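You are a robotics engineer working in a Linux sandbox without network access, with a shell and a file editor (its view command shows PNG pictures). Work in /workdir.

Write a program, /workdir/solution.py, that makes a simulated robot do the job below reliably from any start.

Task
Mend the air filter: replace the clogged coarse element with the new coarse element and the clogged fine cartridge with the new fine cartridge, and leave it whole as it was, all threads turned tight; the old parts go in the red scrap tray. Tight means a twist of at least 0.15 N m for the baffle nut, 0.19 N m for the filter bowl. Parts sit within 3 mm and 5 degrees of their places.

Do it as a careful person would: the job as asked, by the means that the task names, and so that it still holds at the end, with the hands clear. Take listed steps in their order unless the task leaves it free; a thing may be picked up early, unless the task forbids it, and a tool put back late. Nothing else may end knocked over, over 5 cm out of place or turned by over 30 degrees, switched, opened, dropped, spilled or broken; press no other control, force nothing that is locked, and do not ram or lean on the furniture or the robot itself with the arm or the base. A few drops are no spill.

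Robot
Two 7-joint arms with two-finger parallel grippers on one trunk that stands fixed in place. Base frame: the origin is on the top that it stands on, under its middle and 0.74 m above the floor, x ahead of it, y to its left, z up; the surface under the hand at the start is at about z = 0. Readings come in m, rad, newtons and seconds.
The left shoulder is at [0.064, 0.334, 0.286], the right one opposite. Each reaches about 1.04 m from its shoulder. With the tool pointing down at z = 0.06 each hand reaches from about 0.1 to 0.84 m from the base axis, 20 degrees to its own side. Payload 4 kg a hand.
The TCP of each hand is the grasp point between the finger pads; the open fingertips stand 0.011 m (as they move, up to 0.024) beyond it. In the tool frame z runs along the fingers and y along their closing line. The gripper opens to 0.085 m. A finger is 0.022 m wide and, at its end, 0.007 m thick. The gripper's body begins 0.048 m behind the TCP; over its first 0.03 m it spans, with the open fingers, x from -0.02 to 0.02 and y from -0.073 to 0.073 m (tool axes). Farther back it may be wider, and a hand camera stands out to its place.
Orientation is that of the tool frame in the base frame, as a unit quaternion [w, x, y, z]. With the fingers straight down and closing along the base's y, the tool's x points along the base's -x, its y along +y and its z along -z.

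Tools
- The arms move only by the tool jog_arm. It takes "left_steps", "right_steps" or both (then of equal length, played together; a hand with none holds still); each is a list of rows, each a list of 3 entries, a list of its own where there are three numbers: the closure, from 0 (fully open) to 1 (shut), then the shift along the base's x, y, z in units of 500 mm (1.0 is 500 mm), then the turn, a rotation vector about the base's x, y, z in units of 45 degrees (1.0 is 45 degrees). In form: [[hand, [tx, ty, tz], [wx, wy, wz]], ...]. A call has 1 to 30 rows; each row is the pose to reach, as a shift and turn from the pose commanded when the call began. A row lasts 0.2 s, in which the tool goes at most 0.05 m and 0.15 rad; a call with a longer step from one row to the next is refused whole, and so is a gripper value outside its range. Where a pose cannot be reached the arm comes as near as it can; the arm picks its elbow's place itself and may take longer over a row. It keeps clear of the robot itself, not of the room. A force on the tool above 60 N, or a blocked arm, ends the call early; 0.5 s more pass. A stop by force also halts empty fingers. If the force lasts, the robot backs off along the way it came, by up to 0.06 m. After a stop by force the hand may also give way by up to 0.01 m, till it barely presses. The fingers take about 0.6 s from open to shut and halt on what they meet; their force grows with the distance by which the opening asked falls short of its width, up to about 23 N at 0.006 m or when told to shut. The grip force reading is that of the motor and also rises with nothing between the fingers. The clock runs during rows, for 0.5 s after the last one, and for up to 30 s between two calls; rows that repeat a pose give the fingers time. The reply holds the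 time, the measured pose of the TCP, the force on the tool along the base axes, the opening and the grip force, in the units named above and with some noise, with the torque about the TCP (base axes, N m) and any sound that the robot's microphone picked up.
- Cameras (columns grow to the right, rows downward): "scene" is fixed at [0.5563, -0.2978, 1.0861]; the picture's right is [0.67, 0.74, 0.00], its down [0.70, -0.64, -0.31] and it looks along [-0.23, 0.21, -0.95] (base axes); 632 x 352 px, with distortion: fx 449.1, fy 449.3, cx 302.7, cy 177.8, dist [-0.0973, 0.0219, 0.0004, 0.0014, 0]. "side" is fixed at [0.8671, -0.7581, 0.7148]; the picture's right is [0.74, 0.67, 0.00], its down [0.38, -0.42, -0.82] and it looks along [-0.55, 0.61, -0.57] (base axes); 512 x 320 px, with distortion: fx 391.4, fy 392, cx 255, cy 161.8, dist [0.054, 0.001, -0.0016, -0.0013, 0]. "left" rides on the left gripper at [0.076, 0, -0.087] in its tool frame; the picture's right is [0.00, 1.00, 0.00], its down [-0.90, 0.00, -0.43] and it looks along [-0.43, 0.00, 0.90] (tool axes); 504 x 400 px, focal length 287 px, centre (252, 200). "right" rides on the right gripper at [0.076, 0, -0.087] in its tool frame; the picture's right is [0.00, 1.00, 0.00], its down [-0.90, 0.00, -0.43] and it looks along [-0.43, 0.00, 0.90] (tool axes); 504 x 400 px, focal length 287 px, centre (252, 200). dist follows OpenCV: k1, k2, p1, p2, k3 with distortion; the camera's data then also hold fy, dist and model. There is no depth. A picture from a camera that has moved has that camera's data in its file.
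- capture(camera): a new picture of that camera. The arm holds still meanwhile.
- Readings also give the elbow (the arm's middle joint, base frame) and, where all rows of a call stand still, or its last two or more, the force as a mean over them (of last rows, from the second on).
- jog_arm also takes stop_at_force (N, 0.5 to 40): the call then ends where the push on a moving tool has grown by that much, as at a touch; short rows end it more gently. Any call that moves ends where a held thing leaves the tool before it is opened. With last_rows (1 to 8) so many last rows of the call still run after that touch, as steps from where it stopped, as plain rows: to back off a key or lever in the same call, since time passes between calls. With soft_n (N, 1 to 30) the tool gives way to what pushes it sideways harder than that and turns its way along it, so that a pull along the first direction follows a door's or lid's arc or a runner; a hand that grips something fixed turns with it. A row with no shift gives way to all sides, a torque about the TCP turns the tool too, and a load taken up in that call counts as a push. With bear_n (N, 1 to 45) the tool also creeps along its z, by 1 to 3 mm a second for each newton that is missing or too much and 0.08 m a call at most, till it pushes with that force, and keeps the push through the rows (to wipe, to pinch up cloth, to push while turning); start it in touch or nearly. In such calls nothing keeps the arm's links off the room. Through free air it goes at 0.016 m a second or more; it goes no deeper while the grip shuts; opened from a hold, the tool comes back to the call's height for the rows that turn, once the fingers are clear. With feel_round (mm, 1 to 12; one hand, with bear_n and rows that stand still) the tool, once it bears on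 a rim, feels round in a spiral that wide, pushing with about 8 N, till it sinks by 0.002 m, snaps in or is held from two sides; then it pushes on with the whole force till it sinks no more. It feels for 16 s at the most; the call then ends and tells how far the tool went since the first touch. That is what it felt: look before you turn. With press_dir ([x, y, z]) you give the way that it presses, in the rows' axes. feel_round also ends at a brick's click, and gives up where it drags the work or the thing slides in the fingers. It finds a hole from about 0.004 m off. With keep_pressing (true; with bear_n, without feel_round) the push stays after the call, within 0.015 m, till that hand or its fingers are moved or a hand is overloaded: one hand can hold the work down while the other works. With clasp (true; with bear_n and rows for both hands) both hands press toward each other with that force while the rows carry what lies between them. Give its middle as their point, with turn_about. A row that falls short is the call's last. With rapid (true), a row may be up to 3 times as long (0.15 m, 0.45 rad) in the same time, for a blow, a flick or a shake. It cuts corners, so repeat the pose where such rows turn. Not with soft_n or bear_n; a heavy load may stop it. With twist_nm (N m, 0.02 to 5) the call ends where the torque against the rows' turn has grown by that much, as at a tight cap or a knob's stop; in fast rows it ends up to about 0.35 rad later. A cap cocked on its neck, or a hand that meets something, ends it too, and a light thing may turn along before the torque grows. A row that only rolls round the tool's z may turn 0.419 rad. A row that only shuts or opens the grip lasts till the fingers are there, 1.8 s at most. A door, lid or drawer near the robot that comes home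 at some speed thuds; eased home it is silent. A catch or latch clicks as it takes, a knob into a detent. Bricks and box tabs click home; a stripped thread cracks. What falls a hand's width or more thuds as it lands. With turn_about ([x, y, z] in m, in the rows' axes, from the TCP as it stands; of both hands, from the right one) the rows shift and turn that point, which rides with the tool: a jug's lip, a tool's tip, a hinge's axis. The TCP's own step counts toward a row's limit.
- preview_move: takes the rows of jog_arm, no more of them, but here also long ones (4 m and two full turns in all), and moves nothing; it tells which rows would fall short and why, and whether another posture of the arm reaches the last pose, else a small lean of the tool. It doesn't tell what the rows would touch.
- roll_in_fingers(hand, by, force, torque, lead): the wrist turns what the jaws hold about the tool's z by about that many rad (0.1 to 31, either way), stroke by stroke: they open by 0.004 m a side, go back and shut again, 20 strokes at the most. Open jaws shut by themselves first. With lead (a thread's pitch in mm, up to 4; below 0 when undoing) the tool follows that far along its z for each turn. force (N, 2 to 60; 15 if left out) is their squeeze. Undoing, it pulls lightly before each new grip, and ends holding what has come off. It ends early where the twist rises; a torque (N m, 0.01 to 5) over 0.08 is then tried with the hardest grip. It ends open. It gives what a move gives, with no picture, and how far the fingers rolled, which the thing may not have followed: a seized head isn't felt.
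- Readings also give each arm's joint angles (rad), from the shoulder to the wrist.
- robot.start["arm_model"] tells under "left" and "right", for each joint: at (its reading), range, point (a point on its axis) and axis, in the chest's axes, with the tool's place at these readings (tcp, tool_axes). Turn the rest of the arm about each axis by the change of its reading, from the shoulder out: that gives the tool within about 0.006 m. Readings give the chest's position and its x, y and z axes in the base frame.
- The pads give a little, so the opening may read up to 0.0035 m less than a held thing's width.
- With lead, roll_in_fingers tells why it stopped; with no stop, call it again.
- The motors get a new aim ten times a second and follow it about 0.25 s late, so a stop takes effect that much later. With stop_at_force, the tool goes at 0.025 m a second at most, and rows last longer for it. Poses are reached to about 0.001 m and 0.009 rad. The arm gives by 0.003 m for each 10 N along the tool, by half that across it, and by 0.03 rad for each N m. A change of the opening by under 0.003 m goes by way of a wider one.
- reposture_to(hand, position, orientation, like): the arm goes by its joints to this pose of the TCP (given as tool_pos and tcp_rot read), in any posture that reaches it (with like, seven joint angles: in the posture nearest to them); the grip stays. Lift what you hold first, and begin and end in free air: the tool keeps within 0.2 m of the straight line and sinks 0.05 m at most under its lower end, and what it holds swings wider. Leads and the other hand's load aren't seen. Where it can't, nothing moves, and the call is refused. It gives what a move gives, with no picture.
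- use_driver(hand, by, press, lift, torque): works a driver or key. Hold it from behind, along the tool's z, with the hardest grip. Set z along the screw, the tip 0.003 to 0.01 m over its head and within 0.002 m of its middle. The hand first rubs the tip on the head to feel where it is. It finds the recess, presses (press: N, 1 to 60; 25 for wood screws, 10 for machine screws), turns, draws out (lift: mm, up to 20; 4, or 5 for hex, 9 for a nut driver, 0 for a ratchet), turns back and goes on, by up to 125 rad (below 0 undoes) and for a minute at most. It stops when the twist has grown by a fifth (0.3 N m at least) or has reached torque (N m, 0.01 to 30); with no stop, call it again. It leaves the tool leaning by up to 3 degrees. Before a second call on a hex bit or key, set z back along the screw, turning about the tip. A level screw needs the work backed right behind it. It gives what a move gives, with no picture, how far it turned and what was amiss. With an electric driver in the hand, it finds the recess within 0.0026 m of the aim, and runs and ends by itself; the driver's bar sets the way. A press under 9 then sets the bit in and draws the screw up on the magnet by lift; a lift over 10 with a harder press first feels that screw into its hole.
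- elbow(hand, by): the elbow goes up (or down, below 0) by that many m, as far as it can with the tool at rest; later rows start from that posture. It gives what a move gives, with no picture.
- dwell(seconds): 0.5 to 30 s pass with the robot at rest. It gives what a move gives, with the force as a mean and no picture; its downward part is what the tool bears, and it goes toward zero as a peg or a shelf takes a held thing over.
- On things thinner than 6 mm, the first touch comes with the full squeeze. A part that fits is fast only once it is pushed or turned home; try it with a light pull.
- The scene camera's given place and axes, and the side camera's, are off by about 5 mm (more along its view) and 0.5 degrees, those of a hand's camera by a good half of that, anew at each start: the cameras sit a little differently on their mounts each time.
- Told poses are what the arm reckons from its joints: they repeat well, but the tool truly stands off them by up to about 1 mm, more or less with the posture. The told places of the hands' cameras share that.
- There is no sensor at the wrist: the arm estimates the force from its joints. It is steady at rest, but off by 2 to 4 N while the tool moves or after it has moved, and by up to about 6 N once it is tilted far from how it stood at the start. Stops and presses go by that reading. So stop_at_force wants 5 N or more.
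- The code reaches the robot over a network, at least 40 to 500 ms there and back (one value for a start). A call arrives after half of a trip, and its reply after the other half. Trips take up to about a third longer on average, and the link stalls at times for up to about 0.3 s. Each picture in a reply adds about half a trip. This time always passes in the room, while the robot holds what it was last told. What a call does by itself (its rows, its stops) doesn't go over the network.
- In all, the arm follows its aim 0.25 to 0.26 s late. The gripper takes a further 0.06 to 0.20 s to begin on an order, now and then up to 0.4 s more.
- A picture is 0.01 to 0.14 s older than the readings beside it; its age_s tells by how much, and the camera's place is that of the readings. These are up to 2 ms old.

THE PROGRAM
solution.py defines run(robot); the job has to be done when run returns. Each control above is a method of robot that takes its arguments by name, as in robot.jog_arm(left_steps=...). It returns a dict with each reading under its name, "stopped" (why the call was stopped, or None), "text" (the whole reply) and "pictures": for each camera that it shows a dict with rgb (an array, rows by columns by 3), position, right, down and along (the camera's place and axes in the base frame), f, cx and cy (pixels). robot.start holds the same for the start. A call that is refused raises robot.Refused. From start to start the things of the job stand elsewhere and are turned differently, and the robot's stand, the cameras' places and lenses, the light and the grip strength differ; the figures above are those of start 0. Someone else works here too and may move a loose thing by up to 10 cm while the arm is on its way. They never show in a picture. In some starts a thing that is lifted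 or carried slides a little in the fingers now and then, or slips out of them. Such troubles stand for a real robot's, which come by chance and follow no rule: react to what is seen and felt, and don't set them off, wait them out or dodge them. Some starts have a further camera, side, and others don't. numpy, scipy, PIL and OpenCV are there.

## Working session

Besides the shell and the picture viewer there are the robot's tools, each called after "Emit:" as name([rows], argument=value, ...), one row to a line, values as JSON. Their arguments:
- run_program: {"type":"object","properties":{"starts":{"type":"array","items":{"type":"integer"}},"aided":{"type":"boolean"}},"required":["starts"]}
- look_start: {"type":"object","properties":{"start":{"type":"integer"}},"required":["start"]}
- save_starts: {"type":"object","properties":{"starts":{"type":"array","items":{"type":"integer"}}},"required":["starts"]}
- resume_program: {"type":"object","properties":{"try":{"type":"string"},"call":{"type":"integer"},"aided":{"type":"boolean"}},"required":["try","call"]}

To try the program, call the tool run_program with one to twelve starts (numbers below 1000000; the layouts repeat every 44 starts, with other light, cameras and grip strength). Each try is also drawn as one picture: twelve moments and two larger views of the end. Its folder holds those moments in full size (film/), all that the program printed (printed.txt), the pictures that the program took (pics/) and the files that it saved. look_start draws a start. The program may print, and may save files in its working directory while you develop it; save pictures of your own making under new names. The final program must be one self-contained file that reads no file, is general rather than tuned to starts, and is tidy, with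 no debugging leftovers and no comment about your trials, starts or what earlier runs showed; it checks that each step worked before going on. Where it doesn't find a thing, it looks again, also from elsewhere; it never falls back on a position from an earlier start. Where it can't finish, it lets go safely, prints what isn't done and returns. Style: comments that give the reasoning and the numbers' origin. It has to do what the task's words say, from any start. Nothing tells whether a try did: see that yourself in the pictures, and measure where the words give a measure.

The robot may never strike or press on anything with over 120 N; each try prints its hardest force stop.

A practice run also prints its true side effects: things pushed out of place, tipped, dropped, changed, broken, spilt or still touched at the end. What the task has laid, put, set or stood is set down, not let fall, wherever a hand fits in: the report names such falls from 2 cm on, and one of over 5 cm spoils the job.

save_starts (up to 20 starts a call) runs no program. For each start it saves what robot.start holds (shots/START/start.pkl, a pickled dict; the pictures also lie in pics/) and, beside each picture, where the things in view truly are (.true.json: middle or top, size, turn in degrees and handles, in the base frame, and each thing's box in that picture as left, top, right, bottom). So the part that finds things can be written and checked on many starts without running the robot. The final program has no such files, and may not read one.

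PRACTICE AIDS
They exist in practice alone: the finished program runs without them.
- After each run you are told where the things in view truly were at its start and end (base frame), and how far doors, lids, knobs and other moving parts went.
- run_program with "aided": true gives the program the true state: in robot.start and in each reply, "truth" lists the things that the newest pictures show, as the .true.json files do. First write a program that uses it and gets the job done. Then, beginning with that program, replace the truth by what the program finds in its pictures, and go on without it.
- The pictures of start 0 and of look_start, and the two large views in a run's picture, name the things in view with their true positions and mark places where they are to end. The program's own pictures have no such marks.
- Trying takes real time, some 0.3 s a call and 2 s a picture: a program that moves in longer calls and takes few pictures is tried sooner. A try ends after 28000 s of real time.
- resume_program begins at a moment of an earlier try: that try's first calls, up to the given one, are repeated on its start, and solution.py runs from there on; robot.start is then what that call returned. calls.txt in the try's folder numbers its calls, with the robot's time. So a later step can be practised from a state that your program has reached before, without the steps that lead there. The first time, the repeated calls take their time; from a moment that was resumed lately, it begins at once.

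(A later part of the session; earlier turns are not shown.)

```bash
cd /workdir && cat src/b_vision.py
```

```text
# -------------------------------------------------------------------------------------- vision

def ramp(value, zero, one):
    return np.clip((value - zero) / (one - zero), 0, 1)


class View:
    """A picture, sorted into colours, with the camera that took it."""

    def __init__(self, picture):
        self.position = np.array(picture["position"], float)
        self.axes = np.array([picture[name] for name in ("right", "down", "along")], float)
        self.focal = np.array([picture["f"], picture.get("fy", picture["f"])])
        self.centre = np.array([picture["cx"], picture["cy"]])
        self.lens = np.array(picture.get("dist", np.zeros(5)), float)
        self.logs = np.log(cv2.GaussianBlur(picture["rgb"].astype(np.float32), (0, 0), 0.7) + 4)
        self.open = np.ones(self.logs.shape[:2], np.float32)    # 0 where the robot is in the way

        # The bench's blue paint is the reference for white and for brightness. Against grey it
        # has 0.26 less red and 0.23 more blue than green, in logarithms.
        red, green, blue = np.moveaxis(self.logs, 2, 0)
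        red, blue = red - green, blue - green
        paint = (blue - red > 0.28) & (blue > 0.06) & (green > 3.6)
        if paint.sum() > 500:
            red = red - np.median(red[paint]) - 0.26
            blue = blue - np.median(blue[paint]) + 0.23
        light = green - np.median(green[paint] if paint.sum() > 500 else green)
        cool = blue - red
        grey = ramp(np.hypot(red, blue + 0.04), 0.26, 0.16)
        crimson = ramp(red, 0.1, 0.45) * ramp(red + blue, -0.1, 0.1)
        self.colours = {
            "bench": ramp(cool, 0.2, 0.36) * ramp(blue, 0.02, 0.1) * ramp(light, -1.1, -0.8),
            "orange": ramp(blue, -0.1, -0.5) * ramp(red + blue, -0.05, -0.3) * ramp(red, -0.1, 0),
            "red": crimson,
            "paper": grey * ramp(light, -0.1, 0.15),
            "white": grey * ramp(light, -0.45, -0.15),
            "green": ramp(red, -0.12, -0.35) * ramp(blue, 0.02, -0.15),
            "brown": ramp(cool, -0.1, -0.4) * ramp(light, 0.1, -0.1) * (1 - crimson),
            "blue": ramp(cool, 0.62, 0.9) * ramp(blue, 0.15, 0.3),
            "dark": ramp(light, -0.2, -0.5) * ramp(np.abs(cool), 0.42, 0.25),
        }
        self.light = light

    def project(self, points):
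        local = (points - self.position) @ self.axes.T
        flat = local[..., :2] / np.maximum(local[..., 2:], 0.01)
        x, y = flat[..., 0], flat[..., 1]
        k1, k2, p1, p2, k3 = self.lens
        r2 = np.minimum(x * x + y * y, 2.0)     # the lens model holds only inside the picture
        gain = 1 + r2 * (k1 + r2 * (k2 + r2 * k3))
        bent = np.stack([x * gain + 2 * p1 * x * y + p2 * (r2 + 2 * x * x),
                         y * gain + 2 * p2 * x * y + p1 * (r2 + 2 * y * y)], axis=-1)
        return bent * self.focal + self.centre

    def ground(self, pixels, height=0.0):
        """Where the rays through these pixels meet a level plane."""
        flat = (np.reshape(pixels, (-1, 1, 2)) - self.centre) / self.focal
        flat = cv2.undistortPoints(flat, np.eye(3), self.lens)[:, 0]
        rays = np.column_stack([flat, np.ones(len(flat))]) @ self.axes
        reach = (height - self.position[2]) / np.minimum(rays[:, 2:], -0.05)
        return self.position + rays * reach

    def read(self, image, points):
        """An image's values at points in space; zero outside of the picture."""
        pixels = np.clip(self.project(points), -9, 9999).astype(np.float32)
        flat = pixels.reshape(-1, pixels.shape[-2], 2)
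        values = np.vstack([cv2.remap(image, flat[k:k + 30000], None, cv2.INTER_LINEAR)
                            for k in range(0, len(flat), 30000)])
        return values.reshape(pixels.shape[:-1] + image.shape[2:])

    def share(self, colour, points):
        """The share of the points that are seen to have this colour."""
        return self.read(self.colours[colour] * self.open, points).mean(axis=-1)

    def hide_robot(self, centres, radii):
        """Marks what these balls cover. The robot is grey and black, so colours stay in view."""
        depths = (centres - self.position) @ self.axes[2]
        for pixel, depth, radius in zip(self.project(centres), depths, radii):
            if depth > radius and np.abs(pixel).max() < 3000:
                size = int(self.focal[0] * radius / depth) + 2
                cv2.circle(self.open, tuple(map(int, pixel)), size, 0, -1)
        vivid = np.max([self.colours[name] for name in ("bench", "orange", "red", "green")], axis=0)
        self.open[(vivid > 0.9) & (self.light > -0.9)] = 1

    def hide_hull(self, corners):
        pixels = np.clip(self.project(corners), -3000, 3000).astype(np.int32)
        cv2.fillConvexPoly(self.open, cv2.convexHull(pixels), 0)

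    def blobs(self, colour, height, least, most, gap=1):
        """Middles of the patches of a colour whose areas, at that height, lie between two sizes."""
        mask = (self.colours[colour] * self.open > 0.5).astype(np.uint8)
        mask = cv2.morphologyEx(mask, cv2.MORPH_CLOSE, np.ones((gap, gap), np.uint8))
        _, _, stats, pixels = cv2.connectedComponentsWithStats(mask)
        if len(pixels) < 2:
            return np.zeros((0, 3))
        points = self.ground(pixels[1:], height)
        scale = (points - self.position) @ self.axes[2] / self.focal[0]
        areas = stats[1:, cv2.CC_STAT_AREA] * scale ** 2
        return points[(areas > least) & (areas < most)]


def best_pose(score, seeds, reach):
    """The best pose (x, y, yaw) within reach of any seed, with its score."""
    around = np.arange(-reach, reach + 0.005, 0.012)
    offsets = grid(around, around, np.arange(0, np.pi, np.pi / 18))
    results = [(0.0, None)]
    for seed in seeds:
        poses = offsets + at_height(seed, 0)
        results += [climb(score, pose, (0.006, 0.006, 0.08), 5)
                    for pose in poses[np.argsort(-score(poses))[:3]]]
    return max(results, key=lambda result: result[0])


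def plate_score(view, bands):
    """Scores poses by an orange rim with the bench just outside and grey housings inside."""
    inner, outer = (np.vstack([rectangle(*(PLATE[:2] + side * band), PLATE[2]) for band in bands])
                    for side in (-1, 1))
    housings = rectangle(0.07, 0.022, HOUSING_TOP, 6)
    contrast = (view.colours["orange"] - view.colours["bench"]) * view.open
    return lambda poses: (view.read(contrast, placed(poses, inner)).mean(axis=-1)
                          - view.read(contrast, placed(poses, outer)).mean(axis=-1)
                          - view.share("orange", placed(poses, housings))) / 2


def fit_plate(view, pose):
    """The plate's pose as this view has it, from a rough one. None if too little of it shows."""
    around = np.arange(-0.024, 0.025, 0.008)
    poses = pose + grid(around, around, [0])
    rough = poses[np.argmax(plate_score(view, (0.006, 0.014))(poses))]
    pixel = np.linalg.norm(at_height(pose, 0) - view.position) / view.focal[0]
    score, pose = climb(plate_score(view, (1.5 * pixel, 3 * pixel)), rough, (0.004, 0.004, 0.03), 5)
    return pose if score > 0.3 else None


def nut_vote(view, plate):
    """Above zero if the blue nut shows on the plate's first filter, below zero on its second."""
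    top = grid(*[np.linspace(-0.011, 0.011, 5)] * 2, [NUT.seat + NUT.height])
    first, second = (placed(plate, top + [side * STATION_OFFSET, 0, 0]) for side in (-1, 1))
    cool = np.clip(view.logs[..., 2] - view.logs[..., 0], 0, 1)
    shown = view.read(view.open, first) * view.read(view.open, second)
    return ((view.read(cool, first) - view.read(cool, second)) * shown).mean()


def find_plate(views):
    """The plate's pose, with its x pointing from the coarse filter to the fine one."""
    found = [best_pose(plate_score(view, (0.006, 0.014)), view.blobs("orange", 0, 0.002, 0.04, 5),
                       0.072) for view in views]
    score, pose = max(found, key=lambda result: result[0])
    if score < 0.45:
        return None
    fits = [(view, fit_plate(view, pose)) for view in views]
    vote = sum(nut_vote(view, fit) for view, fit in fits if fit is not None)
    return pose + [0, 0, np.pi * (vote < 0)] if abs(vote) > 0.15 else None


def find_tray(views):
    def score(view):
        inner, outer = (rectangle(*(TRAY[:2] + band), TRAY[2]) for band in (-0.007, 0.006))
        beside = rectangle(*(TRAY[:2] + 0.006), 0)
        floor = rectangle(0.04, 0.03, TRAY[2], 4)

        def value(poses):
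            # Where a wall's outside shows, the red reaches past the rim but not past the foot.
            spill = np.minimum(*(view.read(view.colours["red"], placed(poses, ring))
                                 for ring in (outer, beside))).mean(axis=-1)
            return (view.share("red", placed(poses, np.vstack([inner, floor]))) - spill
                    - view.share("bench", placed(poses, inner)))
        return value

    found = [best_pose(score(view), view.blobs("red", TRAY[2], 0.002, 0.05, 3), 0.048)
             for view in views]
    score, pose = max(found, key=lambda result: result[0])
    return pose if score > 0.45 else None


def leaflet_face(across, up):
    """Points on the leaflet's face, from the middle of its lower edge; 1 is its rim."""
    return grid(across, up)[:, [0, 1, 1]] * LEAFLET


def find_leaflet(views, plate):
    """The leaflet is a sheet that hides the bench, with bench before and beside it."""
    face = leaflet_face(np.linspace(-0.96, 0.96, 12), np.linspace(0.03, 0.97, 8))
    rim = np.vstack([leaflet_face(np.linspace(-0.96, 0.96, 16), [0.03]),
                     leaflet_face((-0.96, 0.96), np.linspace(0.03, 0.97, 8))])
    beside = np.vstack([grid(np.linspace(-0.2, 0.2, 16), [-0.01], [0]),
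                        leaflet_face((-1.05, 1.05), np.linspace(0.03, 0.97, 8))])

    def score(poses):
        return sum(view.share("paper", placed(poses, np.vstack([face, rim])))
                   - 3 * view.share("bench", placed(poses, np.vstack([face, rim])))
                   + view.share("bench", placed(poses, beside)) for view in views)

    # It stands beside the filter and faces it, so that whoever works there can read it.
    offsets = grid(np.arange(-0.3, 0.31, 0.03), np.arange(0.06, 0.42, 0.03),
                   np.arange(-0.6, 0.61, 0.15))
    poses = np.column_stack([placed(plate, offsets * [1, 1, 0])[0, :, :2], offsets[:, 2] + plate[2]])
    found = [climb(score, pose, (0.015, 0.015, 0.07)) for pose in poses[np.argsort(-score(poses))[:5]]]
    score, pose = max(found, key=lambda result: result[0])
    return pose if score > 0.6 else None


def bench_points(view):
    """Points of the bench's top that a picture shows. Specks and the dark blue sign are left out."""
    mask = (view.colours["bench"] * view.open > 0.9) & (view.light > -0.45)
    mask = cv2.morphologyEx(mask.astype(np.uint8), cv2.MORPH_OPEN, np.ones((11, 11), np.uint8))
    pixels = 3 * np.argwhere(mask[::3, ::3])[:, ::-1]
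    return view.ground(pixels) if len(pixels) else np.zeros((0, 3))


def outline(view, anchors, axes, shape, grow):
    """Points round the silhouettes of cylinders that are grown (or shrunk) all round."""
    eye = unit(view.position - anchors)
    side = unit(np.cross(axes, eye))
    front = np.cross(side, axes)
    facing = np.sign((axes * eye).sum(axis=1))[:, None]
    points = []
    for radius, low, high in shape:
        # The camera's side of a cylinder is outlined by its far end, the other side by its near end.
        count = 2 * int(radius / 0.0013)
        angles = np.r_[(np.arange(count) + 0.5) * TURN / count, 0, 0, 0, np.pi, np.pi, np.pi]
        ends = np.r_[-np.sign(np.sin(angles[:count])), -0.6, 0, 0.6, -0.6, 0, 0.6] * facing
        along = (low + high) / 2 + ends * ((high - low) / 2 + grow)
        ring = np.cos(angles)[:, None] * side[:, None] + np.sin(angles)[:, None] * front[:, None]
        points.append(anchors[:, None] + along[..., None] * axes[:, None] + (radius + grow) * ring)
    return np.concatenate(points, axis=1)


def find_part(view, part, seeds):
    """The best fit near the seeds, which lie on what carries it: its score, foot and axis."""
    kind = part.kind
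    anchor = np.mean(kind.shape[0][1:])
    shape = [(radius, low - anchor, high - anchor) for radius, low, high in kind.shape]
    layers = np.dstack([view.logs, np.max([view.colours[name] for name in part.colours], axis=0)])
    ground = np.max([view.colours[name] for name in ("bench", "red", "orange")], axis=0)

    def pose_of(poses, level, lying):
        axes = spin(poses[:, 2])[:, :, 0] if lying else np.tile(UP, (len(poses), 1))
        height = level + (kind.radius if lying else anchor)
        return np.column_stack([poses[:, :2], np.full(len(poses), height)]), axes

    def score(poses, level, lying, band):
        # Its own colours just inside of the outline and not outside, and a sharp change across it.
        inner, outer = (outline(view, *pose_of(poses, level, lying), shape, grow)
                        for grow in (-band, band))
        seen = view.read(view.open, inner) * view.read(view.open, outer)
        change = view.read(layers, inner) - view.read(layers, outer)
        evidence = change[..., 3] + np.tanh(np.linalg.norm(change[..., :3], axis=-1) / 0.5)
        return (evidence * seen).mean(axis=1) / np.maximum(seen.mean(axis=1), 0.8) / 2

    best = 0.0, None, None
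    for seed, lying in itertools.product(seeds, (False, True)):
        band = max(0.0012, 1.4 * np.linalg.norm(seed - view.position) / view.focal[0])
        around = np.linspace(-0.018, 0.018, 10)
        headings = np.arange(0, TURN if len(shape) > 1 else np.pi, np.pi / 12) if lying else [0]
        poses = grid(around, around, headings) + at_height(seed, 0)
        rough = poses[np.argmax(score(poses, seed[2], lying, max(band, 0.0022)))]
        value, pose = climb(lambda poses: score(poses, seed[2], lying, band), rough,
                            (0.002, 0.002, 0.12 * lying), 3)
        middle, axis = pose_of(pose[None], seed[2], lying)
        inner, outer = (outline(view, middle, axis, shape[:1], grow) for grow in (-band, 2 * band))
        value *= (ramp(view.read(view.colours[part.colours[0]], inner).mean(), 0, 0.05)
                  * ramp(view.read(ground, outer).mean(), 0.1, 0.6))
        # From some sides a standing and a lying part look alike; then it stays as it was.
        value -= 0.06 * (lying == (abs(part.axis[2]) > 0.5))
        if value > best[0]:
            best = value, middle[0] - anchor * axis[0], axis[0]
    return best


def part_seeds(view, part, level):
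    """Patches that have the part's colour and are not too large or too small for it."""
    radius, low, high = part.kind.shape[0]
    area = 2 * radius * (high - low) + np.pi * radius ** 2
    height = (low + high) / 2
    return view.blobs(part.colours[0], level + height, 0.03 * area, 2.5 * area, 3) - height * UP
```

```bash
cd /workdir && cat src/c_motion.py
```

```text
# -------------------------------------------------------------------------------------- solids
# A solid is (middle, axes, half sizes, padding, whether its cross section is round).

def box(middle, half, axes, pad):
    return middle, axes, half, pad, False


def rod(one, other, radius):
    one, other = np.array(one, float), np.array(other, float)
    half = (0, 0, np.linalg.norm(other - one) / 2)
    return (one + other) / 2, frame_along(unit(other - one)), half, radius, False


def drum(foot, axis, radius, height, pad):
    return foot + axis * height / 2, frame_along(axis), (radius, radius, height / 2), pad, True


def gaps(solids, centres, radii):
    """Each ball's distance to the nearest solid; below zero inside of one."""
    middle, axes, half, pad, is_round = (np.array(item, np.float32) for item in zip(*solids))
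    points = np.reshape(centres, (-1, 3)).astype(np.float32)
    x, y, z = (np.abs(points @ axes[:, :, k].T - (middle * axes[:, :, k]).sum(axis=1))
               for k in range(3))
    is_round = is_round > 0
    x[:, is_round] = np.hypot(x[:, is_round], y[:, is_round])
    y[:, is_round] = 0
    x, y, z = x - half[:, 0], y - half[:, 1], z - half[:, 2]
    outside = np.sqrt(np.maximum(x, 0) ** 2 + np.maximum(y, 0) ** 2 + np.maximum(z, 0) ** 2)
    inside = np.minimum(np.maximum(np.maximum(x, y), z), 0)
    return (outside + inside - pad).min(axis=1).reshape(np.shape(centres)[:-1]) - radii


def part_balls(kind, foot, axis):
    """A held part as three rings of balls."""
    size = min(kind.radius / 3, kind.height / 2)
    angle, height = grid(np.arange(6) * TURN / 6, np.linspace(size, kind.height - size, 3)).T
    ring = kind.radius - size
    local = np.column_stack([ring * np.cos(angle), ring * np.sin(angle), height])
    return np.column_stack([local @ frame_along(axis).T + foot, np.full(len(local), size)])


def route(chain, start, goal, on_hand, clearance, laden):
    """Postures that lead from start to goal with room to spare, or None.

    This is a lazy road map in joint space: the cheapest way through a set of postures is tested leg
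    by leg, and legs that fail are struck out. A load is carried low, so that it cannot fall far.
    """
    ends = np.array([start, goal])
    end_balls = arm_balls(chain, ends, on_hand)[0]
    end_gaps = clearance(ends)

    def free(joints):
        # Two centimetres of room are wanted; less will do close to an end that has less itself.
        balls = arm_balls(chain, joints, on_hand)[0]
        away = np.linalg.norm(balls[:, None] - end_balls, axis=-1).max(axis=-1)
        return clearance(joints) > np.minimum(0.02, (end_gaps + 0.2 * away).min(axis=1)) - 0.003

    def leg_free(one, other):
        balls = arm_balls(chain, np.linspace(one, other, 5), on_hand)[0]
        length = np.linalg.norm(np.diff(balls, axis=0), axis=-1).sum(axis=0).max()
        return free(np.linspace(one, other, int(length / 0.02) + 3)).all()

    if end_gaps[1] < -0.003:
        return None
    if leg_free(start, goal):
        return [goal]
    pos, rot = chain.forward(ends)[:2]
    raised = [chain.inverse(pos + lift * UP, rot, ends)
              for lift in (0.03, 0.06, 0.09, 0.13, 0.18, 0.25)]
    chance = np.random.default_rng(0)
    nodes, verdicts = ends, {}
    for count in (0, 60, 200):
        wobble = chance.normal(size=(count, 7)) * [0.4, 0.3, 0, 0.35, 0, 0.15, 0.7]
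        wobble[:, 5] -= wobble[:, 1] + wobble[:, 3]     # keeps the tool about as upright as it was
        fresh = start + chance.random((count, 1)) * (goal - start) + wobble
        fresh = fresh if count else np.vstack(raised)
        fresh = fresh[chain.usable(fresh, 0.7)]
        nodes = np.vstack([nodes, fresh[free(fresh)]]) if len(fresh) else nodes
        tcp = chain.forward(nodes)[0]
        length = np.linalg.norm(tcp[:, None] - tcp, axis=-1)
        cost = (length * (1 + (4 * (tcp[:, None, 2] + tcp[:, 2]) if laden else 0))
                + 0.1 * np.linalg.norm(nodes[:, None] - nodes, axis=-1) + 0.01)
        for (one, other), verdict in verdicts.items():
            if not verdict:
                cost[one, other] = cost[other, one] = 0
        for _ in range(400):
            before = dijkstra(cost, indices=1, return_predecessors=True)[1]
            if before[0] < 0:
                break
            path = [0]
            while path[-1] != 1:
                path.append(before[path[-1]])
            for one, other in zip(path, path[1:]):
                if (one, other) not in verdicts:
                    verdicts[one, other] = leg_free(nodes[one], nodes[other])
                if not verdicts[one, other]:
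                    cost[one, other] = cost[other, one] = 0
                    break
            else:
                return list(nodes[path[1:]])
    return None


# ----------------------------------------------------------------------------------------- arm

class Slipped(Setback):
    """The fingers have lost what they held."""


class Arm:
    """One arm, moved to poses in the base frame."""

    def __init__(self, robot, side, readings):
        self.robot, self.side, self.readings = robot, side, readings
        self.chain = Chain(robot.start, side)
        self.closure = np.clip(1 - self.opening / FULL_OPENING, 0, 1)
        self.part = None            # what the fingers hold
        self.hold = None            # its foot and axis in the tool frame
        self.aim = self.pos, self.rot

    @property
    def pos(self):
        return np.array(self.readings[self.side + "_tool_pos"])

    @property
    def rot(self):
        return Rotation.from_quat(np.roll(self.readings[self.side + "_tcp_rot"], -1)).as_matrix()

    @property
    def joints(self):
        return np.array(self.readings[self.side + "_joint angles"])

    @property
    def opening(self):
        return self.readings[self.side + "_opening"]

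    @property
    def foot(self):
        """Where the foot of the held part is."""
        return self.pos + self.rot @ self.hold[0]

    def on_hand(self):
        """Balls on the hand as it is now, and on its load."""
        balls = hand_balls(self.opening)
        return np.vstack([balls, part_balls(self.part.kind, *self.hold)]) if self.part else balls

    def solids(self):
        """The moving links as they stand, for the other arm to keep clear of."""
        points = self.chain.forward(self.joints)[2][0]
        tip, knuckles, wrist = (self.pos - back * self.rot[:, 2] for back in (0.02, 0.13, 0.31))
        return [rod(points[1], points[3], 0.075), rod(points[3], points[5], 0.07),
                rod(wrist, knuckles, 0.06),
                box(knuckles + 0.03 * self.rot[:, 0], (0.07, 0.05, 0.04), self.rot, 0.015),
                box(tip - 0.02 * self.rot[:, 2], (0.02, 0.075, 0.06), self.rot, 0.015)]

    def clearance(self, joints, on_hand, solids):
        """For each posture, the room left to the solids and the height above the bench."""
        centres, radii = arm_balls(self.chain, joints, on_hand)
        hand = slice(len(on_hand))
        own = gaps([rod(*item) for item in column(self.chain)], centres[:, hand], radii[hand]).min(axis=1)
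        return (np.minimum(gaps(solids, centres, radii).min(axis=1), own - 0.005),
                (centres[..., 2] - radii).min(axis=1))

    def call(self, tool, expected=None, **arguments):
        """Runs a tool that moves, and tells whether it ended at the expected kind of stop."""
        try:
            reply = getattr(self.robot, tool)(**arguments)
        except self.robot.Refused as refusal:
            raise Setback(f"{tool} was refused: {refusal}")
        self.readings.update(reply)
        stopped = reply["stopped"]
        if stopped or tool != "jog_arm":
            self.aim = self.pos, self.rot
        if self.part and ("left the tool" in (stopped or "") or self.opening < self.part.kind.width / 2):
            raise Slipped(f"the {self.part.name} slipped out of the fingers")
        if stopped and not (expected and expected in stopped):
            raise Setback(stopped)
        return bool(stopped)

    def send(self, rows, expected=None, **options):
        """Plays rows of (closure, position, rotation). The robot wants them relative to its aim."""
        pos, rot = self.aim
        steps = [[float(closure), ((to_pos - pos) / 0.5).tolist(),
                  (rotation_vector(to_rot @ rot.T) / (np.pi / 4)).tolist()]
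                 for closure, to_pos, to_rot in rows]
        self.closure, self.aim = rows[-1][0], rows[-1][1:]
        return self.call("jog_arm", expected, **{self.side + "_steps": steps}, **options)

    def follow(self, poses, **options):
        """Passes through poses, 21 to a call so that no call turns the tool near half round."""
        for first in range(0, len(poses), 21):
            if self.send([(self.closure, *pose) for pose in poses[first:first + 21]], **options):
                return True
        return False

    def line(self, pos, rot):
        """Poses on the straight way from the aim, at most 0.04 m and 0.11 rad apart."""
        from_pos, from_rot = self.aim
        shift, turn = pos - from_pos, rotation_vector(rot @ from_rot.T)
        count = int(max(np.linalg.norm(shift) / 0.04, np.linalg.norm(turn) / 0.11)) + 1
        return [(from_pos + share * shift, rotation(share * turn) @ from_rot)
                for share in np.arange(1, count + 1) / count]

    def arrive(self):
        """After a move in free air: checks the pose, and tells whether it is as good as it gets.

        Each move ends up to a millimetre off by chance, so only a larger miss counts in full.
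        """
        pos, rot = self.aim
        shift, turn = self.pos - pos, rotation_vector(self.rot @ rot.T)
        exact = np.abs(shift).max() < 0.0012 and np.linalg.norm(turn) < 0.016
        share = 0.3 if exact else 1.0
        self.aim = pos + share * shift, rotation(share * turn) @ rot
        if np.linalg.norm(shift) > 0.008:
            raise Setback(f"the {self.side} hand fell short of {pos.round(3)}")
        return exact

    def glide(self, pos, rot=None):
        """Goes straight through free air, and makes up for what is missing."""
        rot = self.aim[1] if rot is None else rot
        for _ in range(2):
            self.follow(self.line(pos, rot))
            if self.arrive():
                break

    def probe(self, height, force):
        """Goes slowly up or down to a height. Tells whether a touch ended the move before that."""
        pos, rot = self.aim
        return self.follow(self.line(at_height(pos, height), rot), stop_at_force=force,
                           expected="as much as was asked")

    def drive(self, path, pos, rot):
        """Follows postures to a pose. By the joints, if the elbow has to be brought up as well."""
        joints = self.joints
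        if abs(joints[2]) > 0.4 or abs(joints[4]) > 1.9:
            for posture in path:
                tcp, tool = (item[0] for item in self.chain.forward(posture)[:2])
                self.call("reposture_to", hand=self.side, position=tcp.tolist(),
                          orientation=np.roll(Rotation.from_matrix(tool).as_quat(), 1).tolist(),
                          like=posture.tolist())
            return self.glide(pos, rot)
        dense = np.vstack([np.linspace(one, other, 100)
                           for one, other in zip([joints] + path, path)])
        tcp, tool = self.chain.forward(dense)[:2]
        tcp += np.linspace(self.aim[0] - tcp[0], pos - tcp[-1], len(tcp))   # the model's own error
        turns = np.linalg.norm(rotation_vector(tool[1:] @ tool[:-1].transpose(0, 2, 1)), axis=1)
        rows = np.cumsum(np.maximum(np.linalg.norm(np.diff(tcp, axis=0), axis=1) / 0.036, turns / 0.1))
        picks = np.searchsorted(rows, np.linspace(0, rows[-1], int(rows[-1]) + 2)[1:-1]) + 1
        self.follow([(tcp[k], tool[k]) for k in picks] + [(pos, rot)])
        if not self.arrive():
            self.glide(pos, rot)

    def rolling(self, pos, rot, angle, rise=0.0, closure=1.0):
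        """Rows that roll the upright tool by an angle, rising evenly meanwhile.

        The wrist manages 0.23 rad a row; at any more the arm swings its elbow round to help.
        """
        count = int(abs(angle) / 0.23) + 1
        return [(closure, pos + share * rise * UP, spin(share * angle) @ rot)
                for share in np.arange(1, count + 1) / count]

    def regripping(self, kind, pos, angle):
        """Rows that open a little, roll the hand round the part, let it settle and shut again."""
        rot, loose = self.aim[1], 1 - (kind.width + 0.01) / FULL_OPENING
        rows = [(self.closure, pos, rot), (loose, pos, rot)]
        rows += self.rolling(pos, rot, angle, closure=loose)
        return rows + [rows[-1], (1.0, *rows[-1][1:])]

    def regrip(self, part, pos, angle):
        self.send(self.regripping(part.kind, pos, angle))
        self.check_grip(part)

    def roll_to(self, rot):
        """The roll about the vertical from the aim to this rotation."""
        return rotation_vector(rot @ self.aim[1].T)[2]

    def press(self, force, **options):
        """Pushes along the tool with a force, and takes the push off again."""
        self.send([(1.0, *self.aim)] * 6, bear_n=force, **options)
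        # The push stays in the robot's aim: the arm gives by 0.3 mm for each newton.
        self.aim = self.pos - 0.0003 * force * UP, self.aim[1]
        self.send([(1.0, self.pos, self.aim[1])])

    def open(self, width):
        self.part = None
        self.send([(1 - min(width / FULL_OPENING, 1), *self.aim)])

    def check_grip(self, part):
        if abs(self.opening - part.kind.width) > 0.005:
            raise Setback(f"the fingers shut to {self.opening:.3f} m, not on the {part.name}")

    def shut(self, part):
        self.send([(1.0, *self.aim)])
        self.check_grip(part)

    def carry(self, part, foot):
        """Notes that the fingers hold a part, and how."""
        self.part, part.place, part.fallen = part, "hand", False
        self.hold = (foot - self.pos) @ self.rot, part.axis @ self.rot
        part.misses.clear()
```

```bash
cd /workdir && cat src/d_room.py
```

```text
# ---------------------------------------------------------------------------------------- room

class Room:
    """What is known of the workplace."""

    def __init__(self):
        self.plate = self.tray = self.leaflet = None    # poses (x, y, yaw)
        self.bins = []
        self.extent = np.zeros((2, 2))      # the bench's corners in the plate's frame
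        self.cells = grid(np.arange(-0.7, 1.1, 0.02), np.arange(-1.0, 1.0, 0.02), [0])
        self.bare = np.zeros(len(self.cells), bool)     # cells that were seen to be plain bench
        self.coarse, self.fine = Station(-1, (0.003, 0.106)), Station(1, (0.006, 0.083))
        self.coarse_bowl = Part("coarse filter's bowl", BOWL, ("dark",), self.coarse, "filter")
        self.fine_bowl = Part("fine filter's bowl", BOWL, ("dark",), self.fine, "filter")
        self.nut = Part("baffle nut", NUT, ("blue",), self.coarse, "filter")
        self.old_element = Part("clogged element", ELEMENT, ("brown",), self.coarse, "filter")
        self.new_element = Part("new element", ELEMENT, ("white",), self.coarse, "lost")
        self.old_cartridge = Part("clogged cartridge", CARTRIDGE, ("brown", "dark"), self.fine,
                                  "filter")
        self.new_cartridge = Part("new cartridge", CARTRIDGE, ("green", "dark"), self.fine, "lost")
        self.parts = [self.coarse_bowl, self.fine_bowl, self.nut, self.old_element,
                      self.new_element, self.old_cartridge, self.new_cartridge]

    def set_plate(self, pose):
        self.plate = pose
        for station in (self.coarse, self.fine):
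            self.set_station(station, placed(pose, [station.side * STATION_OFFSET, 0, 0])[0, 0])

    def set_station(self, station, centre):
        station.centre = at_height(centre, 0)
        for part in self.parts:
            if part.station is station and part.place == "filter":
                self.seat(part)

    def seat(self, part):
        part.place, part.axis = "filter", UP
        part.foot = at_height(part.station.centre, part.kind.seat)

    def local(self, pose, points):
        return (points - at_height(pose, 0)) @ spin(pose[2])

    def within(self, pose, half, points):
        return (np.abs(self.local(pose, points)[..., :2]) < half[:2]).all(axis=-1)

    def on_bench(self, points):
        flat = self.local(self.plate, points)[..., :2]
        return ((flat > self.extent[0] - 0.02) & (flat < self.extent[1] + 0.02)).all(axis=-1)

    def in_tray(self, point):
        return self.tray is not None and self.within(self.tray, TRAY, point)

    def floor(self, point):
        """The height of what would carry a part that had come to rest at this point."""
        if self.within(self.plate, (0.088, 0.034), point):
            return HOUSING_TOP
        return PLATE[2] * self.within(self.plate, PLATE, point) + TRAY_FLOOR * self.in_tray(point)

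    def leaflet_corners(self):
        back = grid((-LEAFLET[0], LEAFLET[0]), [0.193], [0])
        return placed(self.leaflet, np.vstack([leaflet_face((-1.04, 1.04), (-0.02, 1.03)), back]))[0]

    def note_bench(self, view):
        """Widens the known extent of the bench, and notes where it is bare."""
        points = self.local(self.plate, bench_points(view))[:, :2]
        if len(points) > 200:
            low, high = np.percentile(points, (0.1, 99.9), axis=0)
            self.extent = np.array([np.minimum(self.extent[0], low), np.maximum(self.extent[1], high)])
        self.bare |= view.read(view.colours["bench"] * view.open, self.cells) > 0.8

    def note_clutter(self, view, point):
        """Notes what a close view shows to be other than bench, within a hand's width of a point."""
        near = np.linalg.norm((self.cells - point)[:, :2], axis=1) < 0.05
        self.bare &= ~(near & (view.read((1 - view.colours["bench"]) * view.open, self.cells) > 0.8))

    def solids(self, skip=()):
        """All that the arms must keep clear of, but for the parts and stations in skip."""
        solids = [rod(*item) for item in MAST]
        if self.plate is None:      # nothing is known yet, so all that is low counts as taken
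            return solids + [box(np.zeros(3), (2, 2, 0.28), np.eye(3), 0)]

        def add(pose, middle, half, pad, tip=0.0):
            solids.append(box(placed(pose, middle)[0, 0], half, spin(pose[2]) @ rotation([tip, 0, 0]),
                              pad))

        # The bench stands in a corner: walls run behind the leaflet and beyond the fine filter's end.
        add(self.plate, (self.extent[1, 0] + 0.5, 0, 0), (0.5, 3, 3), 0)
        add(self.plate, (0, self.extent[1, 1] + 0.51, 0), (3, 0.5, 3), 0)
        add(self.plate, (0, 0, 0), PLATE, 0.002)
        add(self.plate, (0, 0, 0), (0.088, 0.035, HOUSING_TOP), 0.003)      # housings
        add(self.plate, (0, 0, 0), (0.085, 0.05, 0.03), 0.002)              # their clamps
        add(self.plate, (0, 0, 0.035), (0.11, 0.009, 0.009), 0.003)         # their ports
        if self.leaflet is not None:
            add(self.leaflet, LEAFLET * (0, 0.5, 0.5), (LEAFLET[0], 0.002, 0.153), 0.012, -np.pi / 6)
            add(self.leaflet, (0, 0.172, 0.13), (LEAFLET[0], 0.02, 0.133), 0.012)
            add(self.leaflet, (0, 0.12, 0), (LEAFLET[0], 0.06, 0.09), 0.012)
        if self.tray is not None:
            for side in (-1, 1):
                add(self.tray, (side * (TRAY[0] - 0.003), 0, 0), (0.003, TRAY[1], TRAY[2]), 0.004)
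                add(self.tray, (0, side * (TRAY[1] - 0.003), 0), (TRAY[0], 0.003, TRAY[2]), 0.004)
        solids += [drum(at_height(middle, 0), UP, 0.14, 0.125, 0.02) for middle in self.bins]
        for station in (self.coarse, self.fine):
            if station not in skip:
                solids.append(drum(station.centre, UP, 0.022, 0.071, 0.002))        # the neck
                solids.append(drum(station.centre, UP, *station.pin, 0.002))
        solids += [drum(part.foot, part.axis, part.kind.radius, part.kind.height, 0.003)
                   for part in self.parts
                   if part.place in ("filter", "bench", "tray") and part not in skip
                   and not (part.place == "filter" and part.station in skip)]
        return solids


# ------------------------------------------------------------------------------------ planning

@dataclass
class Reach:
    """A pose to work at, which the hand enters and leaves straight up and down."""
    arm: Arm
    pos: np.ndarray
    rot: np.ndarray
    lift: float             # how far above it the hand arrives
    opening: float          # of the fingers, when they are not holding
    postures: np.ndarray    # above it, and at it
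    cost: float
    turn: float = 0.0       # how far the hand may roll there

    @property
    def above(self):
        return self.pos + self.lift * UP


class Planner:
    """Chooses poses that an arm can reach with room to spare."""

    def __init__(self, room, arms):
        self.room, self.arms = room, arms

    def other(self, arm):
        return self.arms[arm is self.arms[0]]

    def solids(self, arm, skip=()):
        """Of the other arm only the column counts here; the rest of it can make way."""
        return self.room.solids(skip) + [rod(*item) for item in column(self.other(arm).chain)]

    def rate(self, arm, pos, rot, lift, on_hand, skip):
        """Postures above and at each pose, and a cost that grows as room gets short."""
        pos, chain = np.broadcast_to(pos, (len(rot), 3)), arm.chain
        low = chain.inverse(pos, rot)
        high, cost = low.copy(), np.full(len(low), np.inf)
        good = chain.usable(low)
        if good.any():
            high[good] = chain.inverse(pos[good] + lift * UP, rot[good], low[good])
            good &= chain.usable(high)
        if good.any():
            way = np.linspace(low[good], high[good], 4).reshape(-1, 7)
            room, height = (value.reshape(4, -1).min(axis=0)
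                            for value in arm.clearance(way, on_hand, self.solids(arm, skip)))
            cost[good] = np.where((room > 0) & (height > -0.001),
                                  3 * ramp(room, 0.025, 0) ** 2 + 0.05 * high[good, 6] ** 2
                                  + 0.1 * np.abs(high[good, 6] - arm.joints[6]), np.inf)
        return np.stack([high, low], axis=1), cost

    def sweep(self, arm, pos, lift, opening, skip, turns):
        """An upright reach at which the hand can roll by one of the turns, the larger the better."""
        count = 32
        rot = hand_rotation(np.arange(count) * TURN / count)
        postures, cost = self.rate(arm, pos, rot, lift, hand_balls(opening), skip)
        options = []
        for turn in turns:
            steps = round(turn / TURN * count)
            worst = np.max([np.roll(cost, -step) for step in range(min(steps, 0), max(steps, 0) + 1)],
                           axis=0) + 0.3 * cost + abs(turns[0]) - abs(turn)
            k = np.argmin(worst)
            options.append(Reach(arm, pos, rot[k], lift, opening, postures[k], worst[k],
                                 steps * TURN / count))
        best = min(options, key=lambda reach: reach.cost)
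        return best if np.isfinite(best.cost) else None

    def at_filter(self, part, arm, sense):
        """The reach for taking a part off the filter (sense 1) or putting it on (sense -1)."""
        kind, station = part.kind, part.station
        # Up there a load clears the pin and the parts beneath it, and empty fingers clear the part.
        lift = max(station.pin[1] - kind.seat, kind.height - kind.grip + 0.021) + 0.02
        turns = sense * np.array([2.75, 2.35, 1.95, 1.55, 1.0] if kind.pitch else [0.0])
        return self.sweep(arm, at_height(station.centre, kind.seat + kind.grip), lift,
                          kind.width + 0.018, (station,), turns)

    def from_above(self, part, arm, foot):
        """The reach for taking a standing part with two grips that cross."""
        kind = part.kind
        options = [self.sweep(arm, foot + kind.grip * UP, HOVER - kind.grip, kind.width + spare,
                              (part,), (1.57, -1.57, 1.0, -1.0)) for spare in (0.024, 0.014)]
        options = [reach for reach in options if reach]
        return min(options, key=lambda reach: reach.cost - 80 * reach.opening, default=None)

    def grasps(self, part, arm):
        """For each lean of the hand, the best reach at which to take a part as it stands or lies."""
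        kind, level = part.kind, self.room.floor(part.middle)
        if abs(part.axis[2]) > 0.5:
            yaws, point = np.arange(24) * TURN / 24, at_height(part.foot, level + kind.grip - 0.017)
        else:
            yaws = np.arctan2(part.axis[1], part.axis[0]) + np.array([0, np.pi])
            point = part.foot + part.axis * min(max(0.021, kind.height / 2), 0.04, kind.height)
        body = [drum(part.foot, part.axis, kind.radius, kind.height, 0)]
        reaches = []
        for lean in (0, 0.3, -0.3, 0.6, -0.6, 0.8, -0.8):
            # The point goes 6 mm inside of the pads' ends, whose corners stay 3 mm above the floor.
            lowest = level + 0.003 + 0.006 * np.cos(lean) + 0.012 * abs(np.sin(lean))
            rot = hand_rotation(yaws, lean)
            pos = at_height(point, max(point[2], lowest)) - 0.017 * rot[:, :, 2]
            options, lift = [], max(HOVER - pos[0, 2], 0.07)
            for spare in (0.022, 0.012):
                balls = hand_balls(kind.width + spare)
                postures, cost = self.rate(arm, pos, rot, lift, balls, (part,))
                palm = balls[12:, :3] @ rot.transpose(0, 2, 1) + pos[:, None]
                cost[gaps(body, palm, balls[12:, 3]).min(axis=1) < 0.002] = np.inf
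                k = np.argmin(cost)
                options.append(Reach(arm, pos[k], rot[k], lift, kind.width + spare, postures[k],
                                     cost[k] + 2 * abs(lean) + 80 * (0.022 - spare)))
            reaches.append(min(options, key=lambda reach: reach.cost))
        return [reach for reach in reaches if np.isfinite(reach.cost)]

    def placing(self, arm, part, hold, points, costs, tipped=0.0, lift=0.065):
        """The best reach that sets a held part down on one of the points, tipped from upright."""
        kind, (foot, axis) = part.kind, hold
        lean = (np.arctan2(axis[0], -axis[2]) + tipped + np.pi) % TURN - np.pi
        if abs(lean) > 1.1 or not len(points):
            return None
        which, yaws = grid(range(len(points)), np.arange(16) * TURN / 16).T
        which, rot = which.astype(int), hand_rotation(yaws, lean)
        middle = kind.height / 2 * abs(np.cos(tipped)) + kind.radius * abs(np.sin(tipped))
        pos = points[which] + middle * UP - rot @ (foot + axis * kind.height / 2)
        opening = kind.width + 0.016
        balls = np.vstack([hand_balls(opening), part_balls(kind, foot, axis)])
        postures, cost = self.rate(arm, pos, rot, lift, balls, (part,))
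        cost += costs[which]
        k = np.argmin(cost)
        reach = Reach(arm, pos[k], rot[k], lift, opening, postures[k], cost[k])
        return reach if np.isfinite(reach.cost) else None

    def in_tray(self, arm, part, hold):
        """The reach that puts a held part in the tray: standing, else a little aslant, else lying."""
        offsets = grid(np.linspace(-0.057, 0.057, 7), np.linspace(-0.036, 0.036, 5), [TRAY_FLOOR])
        points = placed(self.room.tray, offsets)[0]
        costs = 3 * np.linalg.norm(points - part.station.centre, axis=1)
        for tipped in (0, 0.16, -0.16, np.pi / 2, -np.pi / 2, np.pi):
            reach = self.placing(arm, part, hold, points, costs, tipped, 0.055)
            if reach:
                return reach
        return None

    def spots(self, part, arms):
        """Free places on the bench that these arms reach, the roomiest near its filter first."""
        room = self.room
        shape = len(np.unique(room.cells[:, 0])), -1
        # Gaps left by small things close up; a hand's width is kept from the bench's edge.
        bare = cv2.morphologyEx(room.bare.reshape(shape).astype(np.uint8), cv2.MORPH_CLOSE,
                                np.ones((3, 3), np.uint8))
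        cells = room.cells[cv2.erode(bare, np.ones((5, 5), np.uint8)).ravel() > 0]
        edge = room.local(room.plate, cells)[:, :2]
        edge = np.minimum(edge - room.extent[0], room.extent[1] - edge).min(axis=1)
        solids = self.solids(arms[0], (part,)) + [rod(*item) for item in column(arms[0].chain)]
        space = np.min([gaps(solids, cells + height * UP, 0) for height in (0.01, 0.06, 0.13)], axis=0)
        cost = (3 * np.linalg.norm(cells - part.station.centre, axis=1)
                + 3 * ramp(space, 0.11, 0.04) ** 2 + ramp(edge, 0.13, 0.05))
        cost[(space < 0.045) | (edge < 0.05)] = np.inf
        for arm in arms:
            out = np.linalg.norm((cells - arm.chain.points[0])[:, :2], axis=1)
            cost += ramp(out, 0.3, 0.24) + ramp(out, 0.6, 0.7) + np.where(
                (out < 0.245) | (out > 0.7), np.inf, 0)
        chosen = []
        for k in np.argsort(cost)[:np.isfinite(cost).sum()]:
            if all(np.linalg.norm(cells[k] - cells[j]) > 0.035 for j in chosen):
                chosen.append(k)
            if len(chosen) == 12:
                break
        return cells[chosen], cost[chosen]

    def handy_spots(self, part, giver, taker):
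        """Free places from which the taker can pick the part up from above."""
        points, costs = self.spots(part, [giver, taker])
        for k, point in enumerate(points):
            reach = self.from_above(part, taker, point)
            costs[k] += reach.cost if reach else np.inf
            if np.isfinite(costs[:k + 1]).sum() == 4:
                costs[k + 1:] = np.inf
                break
        return points[np.isfinite(costs)], costs[np.isfinite(costs)]

    def aside(self, arm, part, hold, taker, tips=(0, np.pi / 2, -np.pi / 2)):
        """The reach that leaves a held part handy for the taker: standing, or else lying."""
        spots = self.handy_spots(part, arm, taker)
        return next(filter(None, (self.placing(arm, part, hold, *spots, tipped) for tipped in tips)),
                    None)

    def any_grasps(self, part, taker):
        """Either arm's grasps, the best first, each with the hold that it gives."""
        grasps = sorted((reach for arm in self.arms for reach in self.grasps(part, arm)),
                        key=lambda reach: reach.cost + 1.5 * (reach.arm is not taker))
        return [(reach, ((part.foot - reach.pos) @ reach.rot, part.axis @ reach.rot))
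                for reach in grasps]

    def shifting(self, part, taker):
        """A grasp after which a part can be left handier for the taker; standing, if at all possible."""
        grasps = self.any_grasps(part, taker)
        spots = {arm: self.handy_spots(part, arm, taker) for arm in {reach.arm for reach, _ in grasps}}
        for tips in ((0,), (np.pi / 2, -np.pi / 2)):
            for (reach, hold), tipped in itertools.product(grasps, tips):
                if self.placing(reach.arm, part, hold, *spots[reach.arm], tipped):
                    return reach
        raise Setback(f"no hand can get at the {part.name}")

    def for_fitting(self, part, taker):
        """A grasp, and whether it is the last: one that holds the part upright and centred."""
        reach = part.upright and self.from_above(part, taker, part.foot)
        return (reach, True) if reach and reach.cost < 4 else (self.shifting(part, taker), False)

    def for_scrapping(self, part, taker):
        """A grasp, and whether it is the last: one with which the part can go in the tray."""
        for reach, hold in self.any_grasps(part, taker):
            if self.in_tray(reach.arm, part, hold):
                return reach, True
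        return self.shifting(part, taker), False

    def work_zone(self, arm):
        """The space that an arm is likely to need, as solids."""
        room = self.room
        points = [room.coarse.centre, room.fine.centre]
        points += [part.foot for part in room.parts if part.place == "bench"]
        points += [] if room.tray is None else [room.tray]
        shoulder = arm.chain.points[1]
        return [solid for point in points for solid in (
            rod(at_height(point, 0), at_height(point, 0.45), 0.09),
            rod(at_height(point, 0.45), at_height((shoulder + at_height(point, 0)) / 2, 0.65), 0.06))]

    def rests(self, arm, needed):
        """Postures in which an idle arm is less in the other's way than now, the best first."""
        chain, now = arm.chain, arm.joints
        bearing, out, height = grid(np.arange(24) * TURN / 24, (0.2, 0.3, 0.42), (0.34, 0.44)).T
        pos = at_height(chain.points[0], 0) + out[:, None] * spin(bearing)[:, :, 0] + np.outer(height, UP)
        joints = chain.inverse(pos, hand_rotation(bearing))
        joints = np.vstack([joints * [1, 1, 1, 1, 1, 1, 0] + [0, 0, 0, 0, 0, 0, roll]
                            for roll in (-1.6, 0, 1.6)])
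        joints = np.vstack([now, joints[chain.usable(joints)]])
        centres, radii = arm_balls(chain, joints, arm.on_hand())
        solids = self.solids(arm) + self.other(arm).solids()
        room = arm.clearance(joints, arm.on_hand(), solids)[0]
        cost = (30 * ramp(gaps(needed, centres, radii).min(axis=1), 0.06, -0.06)
                + (ramp(gaps(self.work_zone(self.other(arm)), centres, radii), 0.1, -0.1) ** 2).sum(axis=1)
                + 2 * ramp(room, 0.06, 0.02) + 0.15 * np.linalg.norm(joints - now, axis=1))
        cost[1:] += np.where(room[1:] > 0.02, 1.0, np.inf)
        joints, cost, staying = joints[cost < cost[0]], cost[cost < cost[0]], cost[0]
        if len(joints):     # one that lies beyond the mast or the other arm is hard to get to
            way = np.linspace(now, joints, 10)[2:].reshape(-1, 7)
            cost += 6 * (arm.clearance(way, arm.on_hand(), solids)[0].reshape(8, -1).min(axis=0) < 0)
        return [joints[k] for k in np.argsort(cost) if cost[k] < staying]

    def viewpoints(self, interest):
        """Reaches from which a hand camera sees cells of interest, best first, with those cells."""
        cells, options = self.room.cells[interest > 0], []
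        bearing, out, yaw = grid(np.arange(16) * TURN / 16, (0.27, 0.4, 0.55), np.arange(6) * TURN / 6).T
        rot = hand_rotation(bearing + yaw)
        for arm in self.arms:
            pos = at_height(arm.chain.points[0], 0.3) + out[:, None] * spin(bearing)[:, :, 0]
            postures, cost = self.rate(arm, pos, rot, 0.0, arm.on_hand(), ())
            for k in np.flatnonzero(cost < 1):
                # The camera's field, less the part that the fingers cover.
                local = (cells - pos[k]) @ rot[k] - (0.076, 0, -0.087)
                along = local @ (-0.43, 0, 0.9)
                down = local @ (-0.9, 0, -0.43) / along
                shown = (along > 0) & (np.abs(local[:, 1] / along) < 0.8) & (np.abs(down + 0.25) < 0.4)
                effort = 1 + 0.1 * np.linalg.norm(postures[k, 0] - arm.joints)
                options.append((Reach(arm, pos[k], rot[k], 0.0, arm.opening, postures[k],
                                      -interest[interest > 0][shown].sum() / effort),
                                np.flatnonzero(interest > 0)[shown]))
        return sorted(options, key=lambda option: option[0].cost)
```

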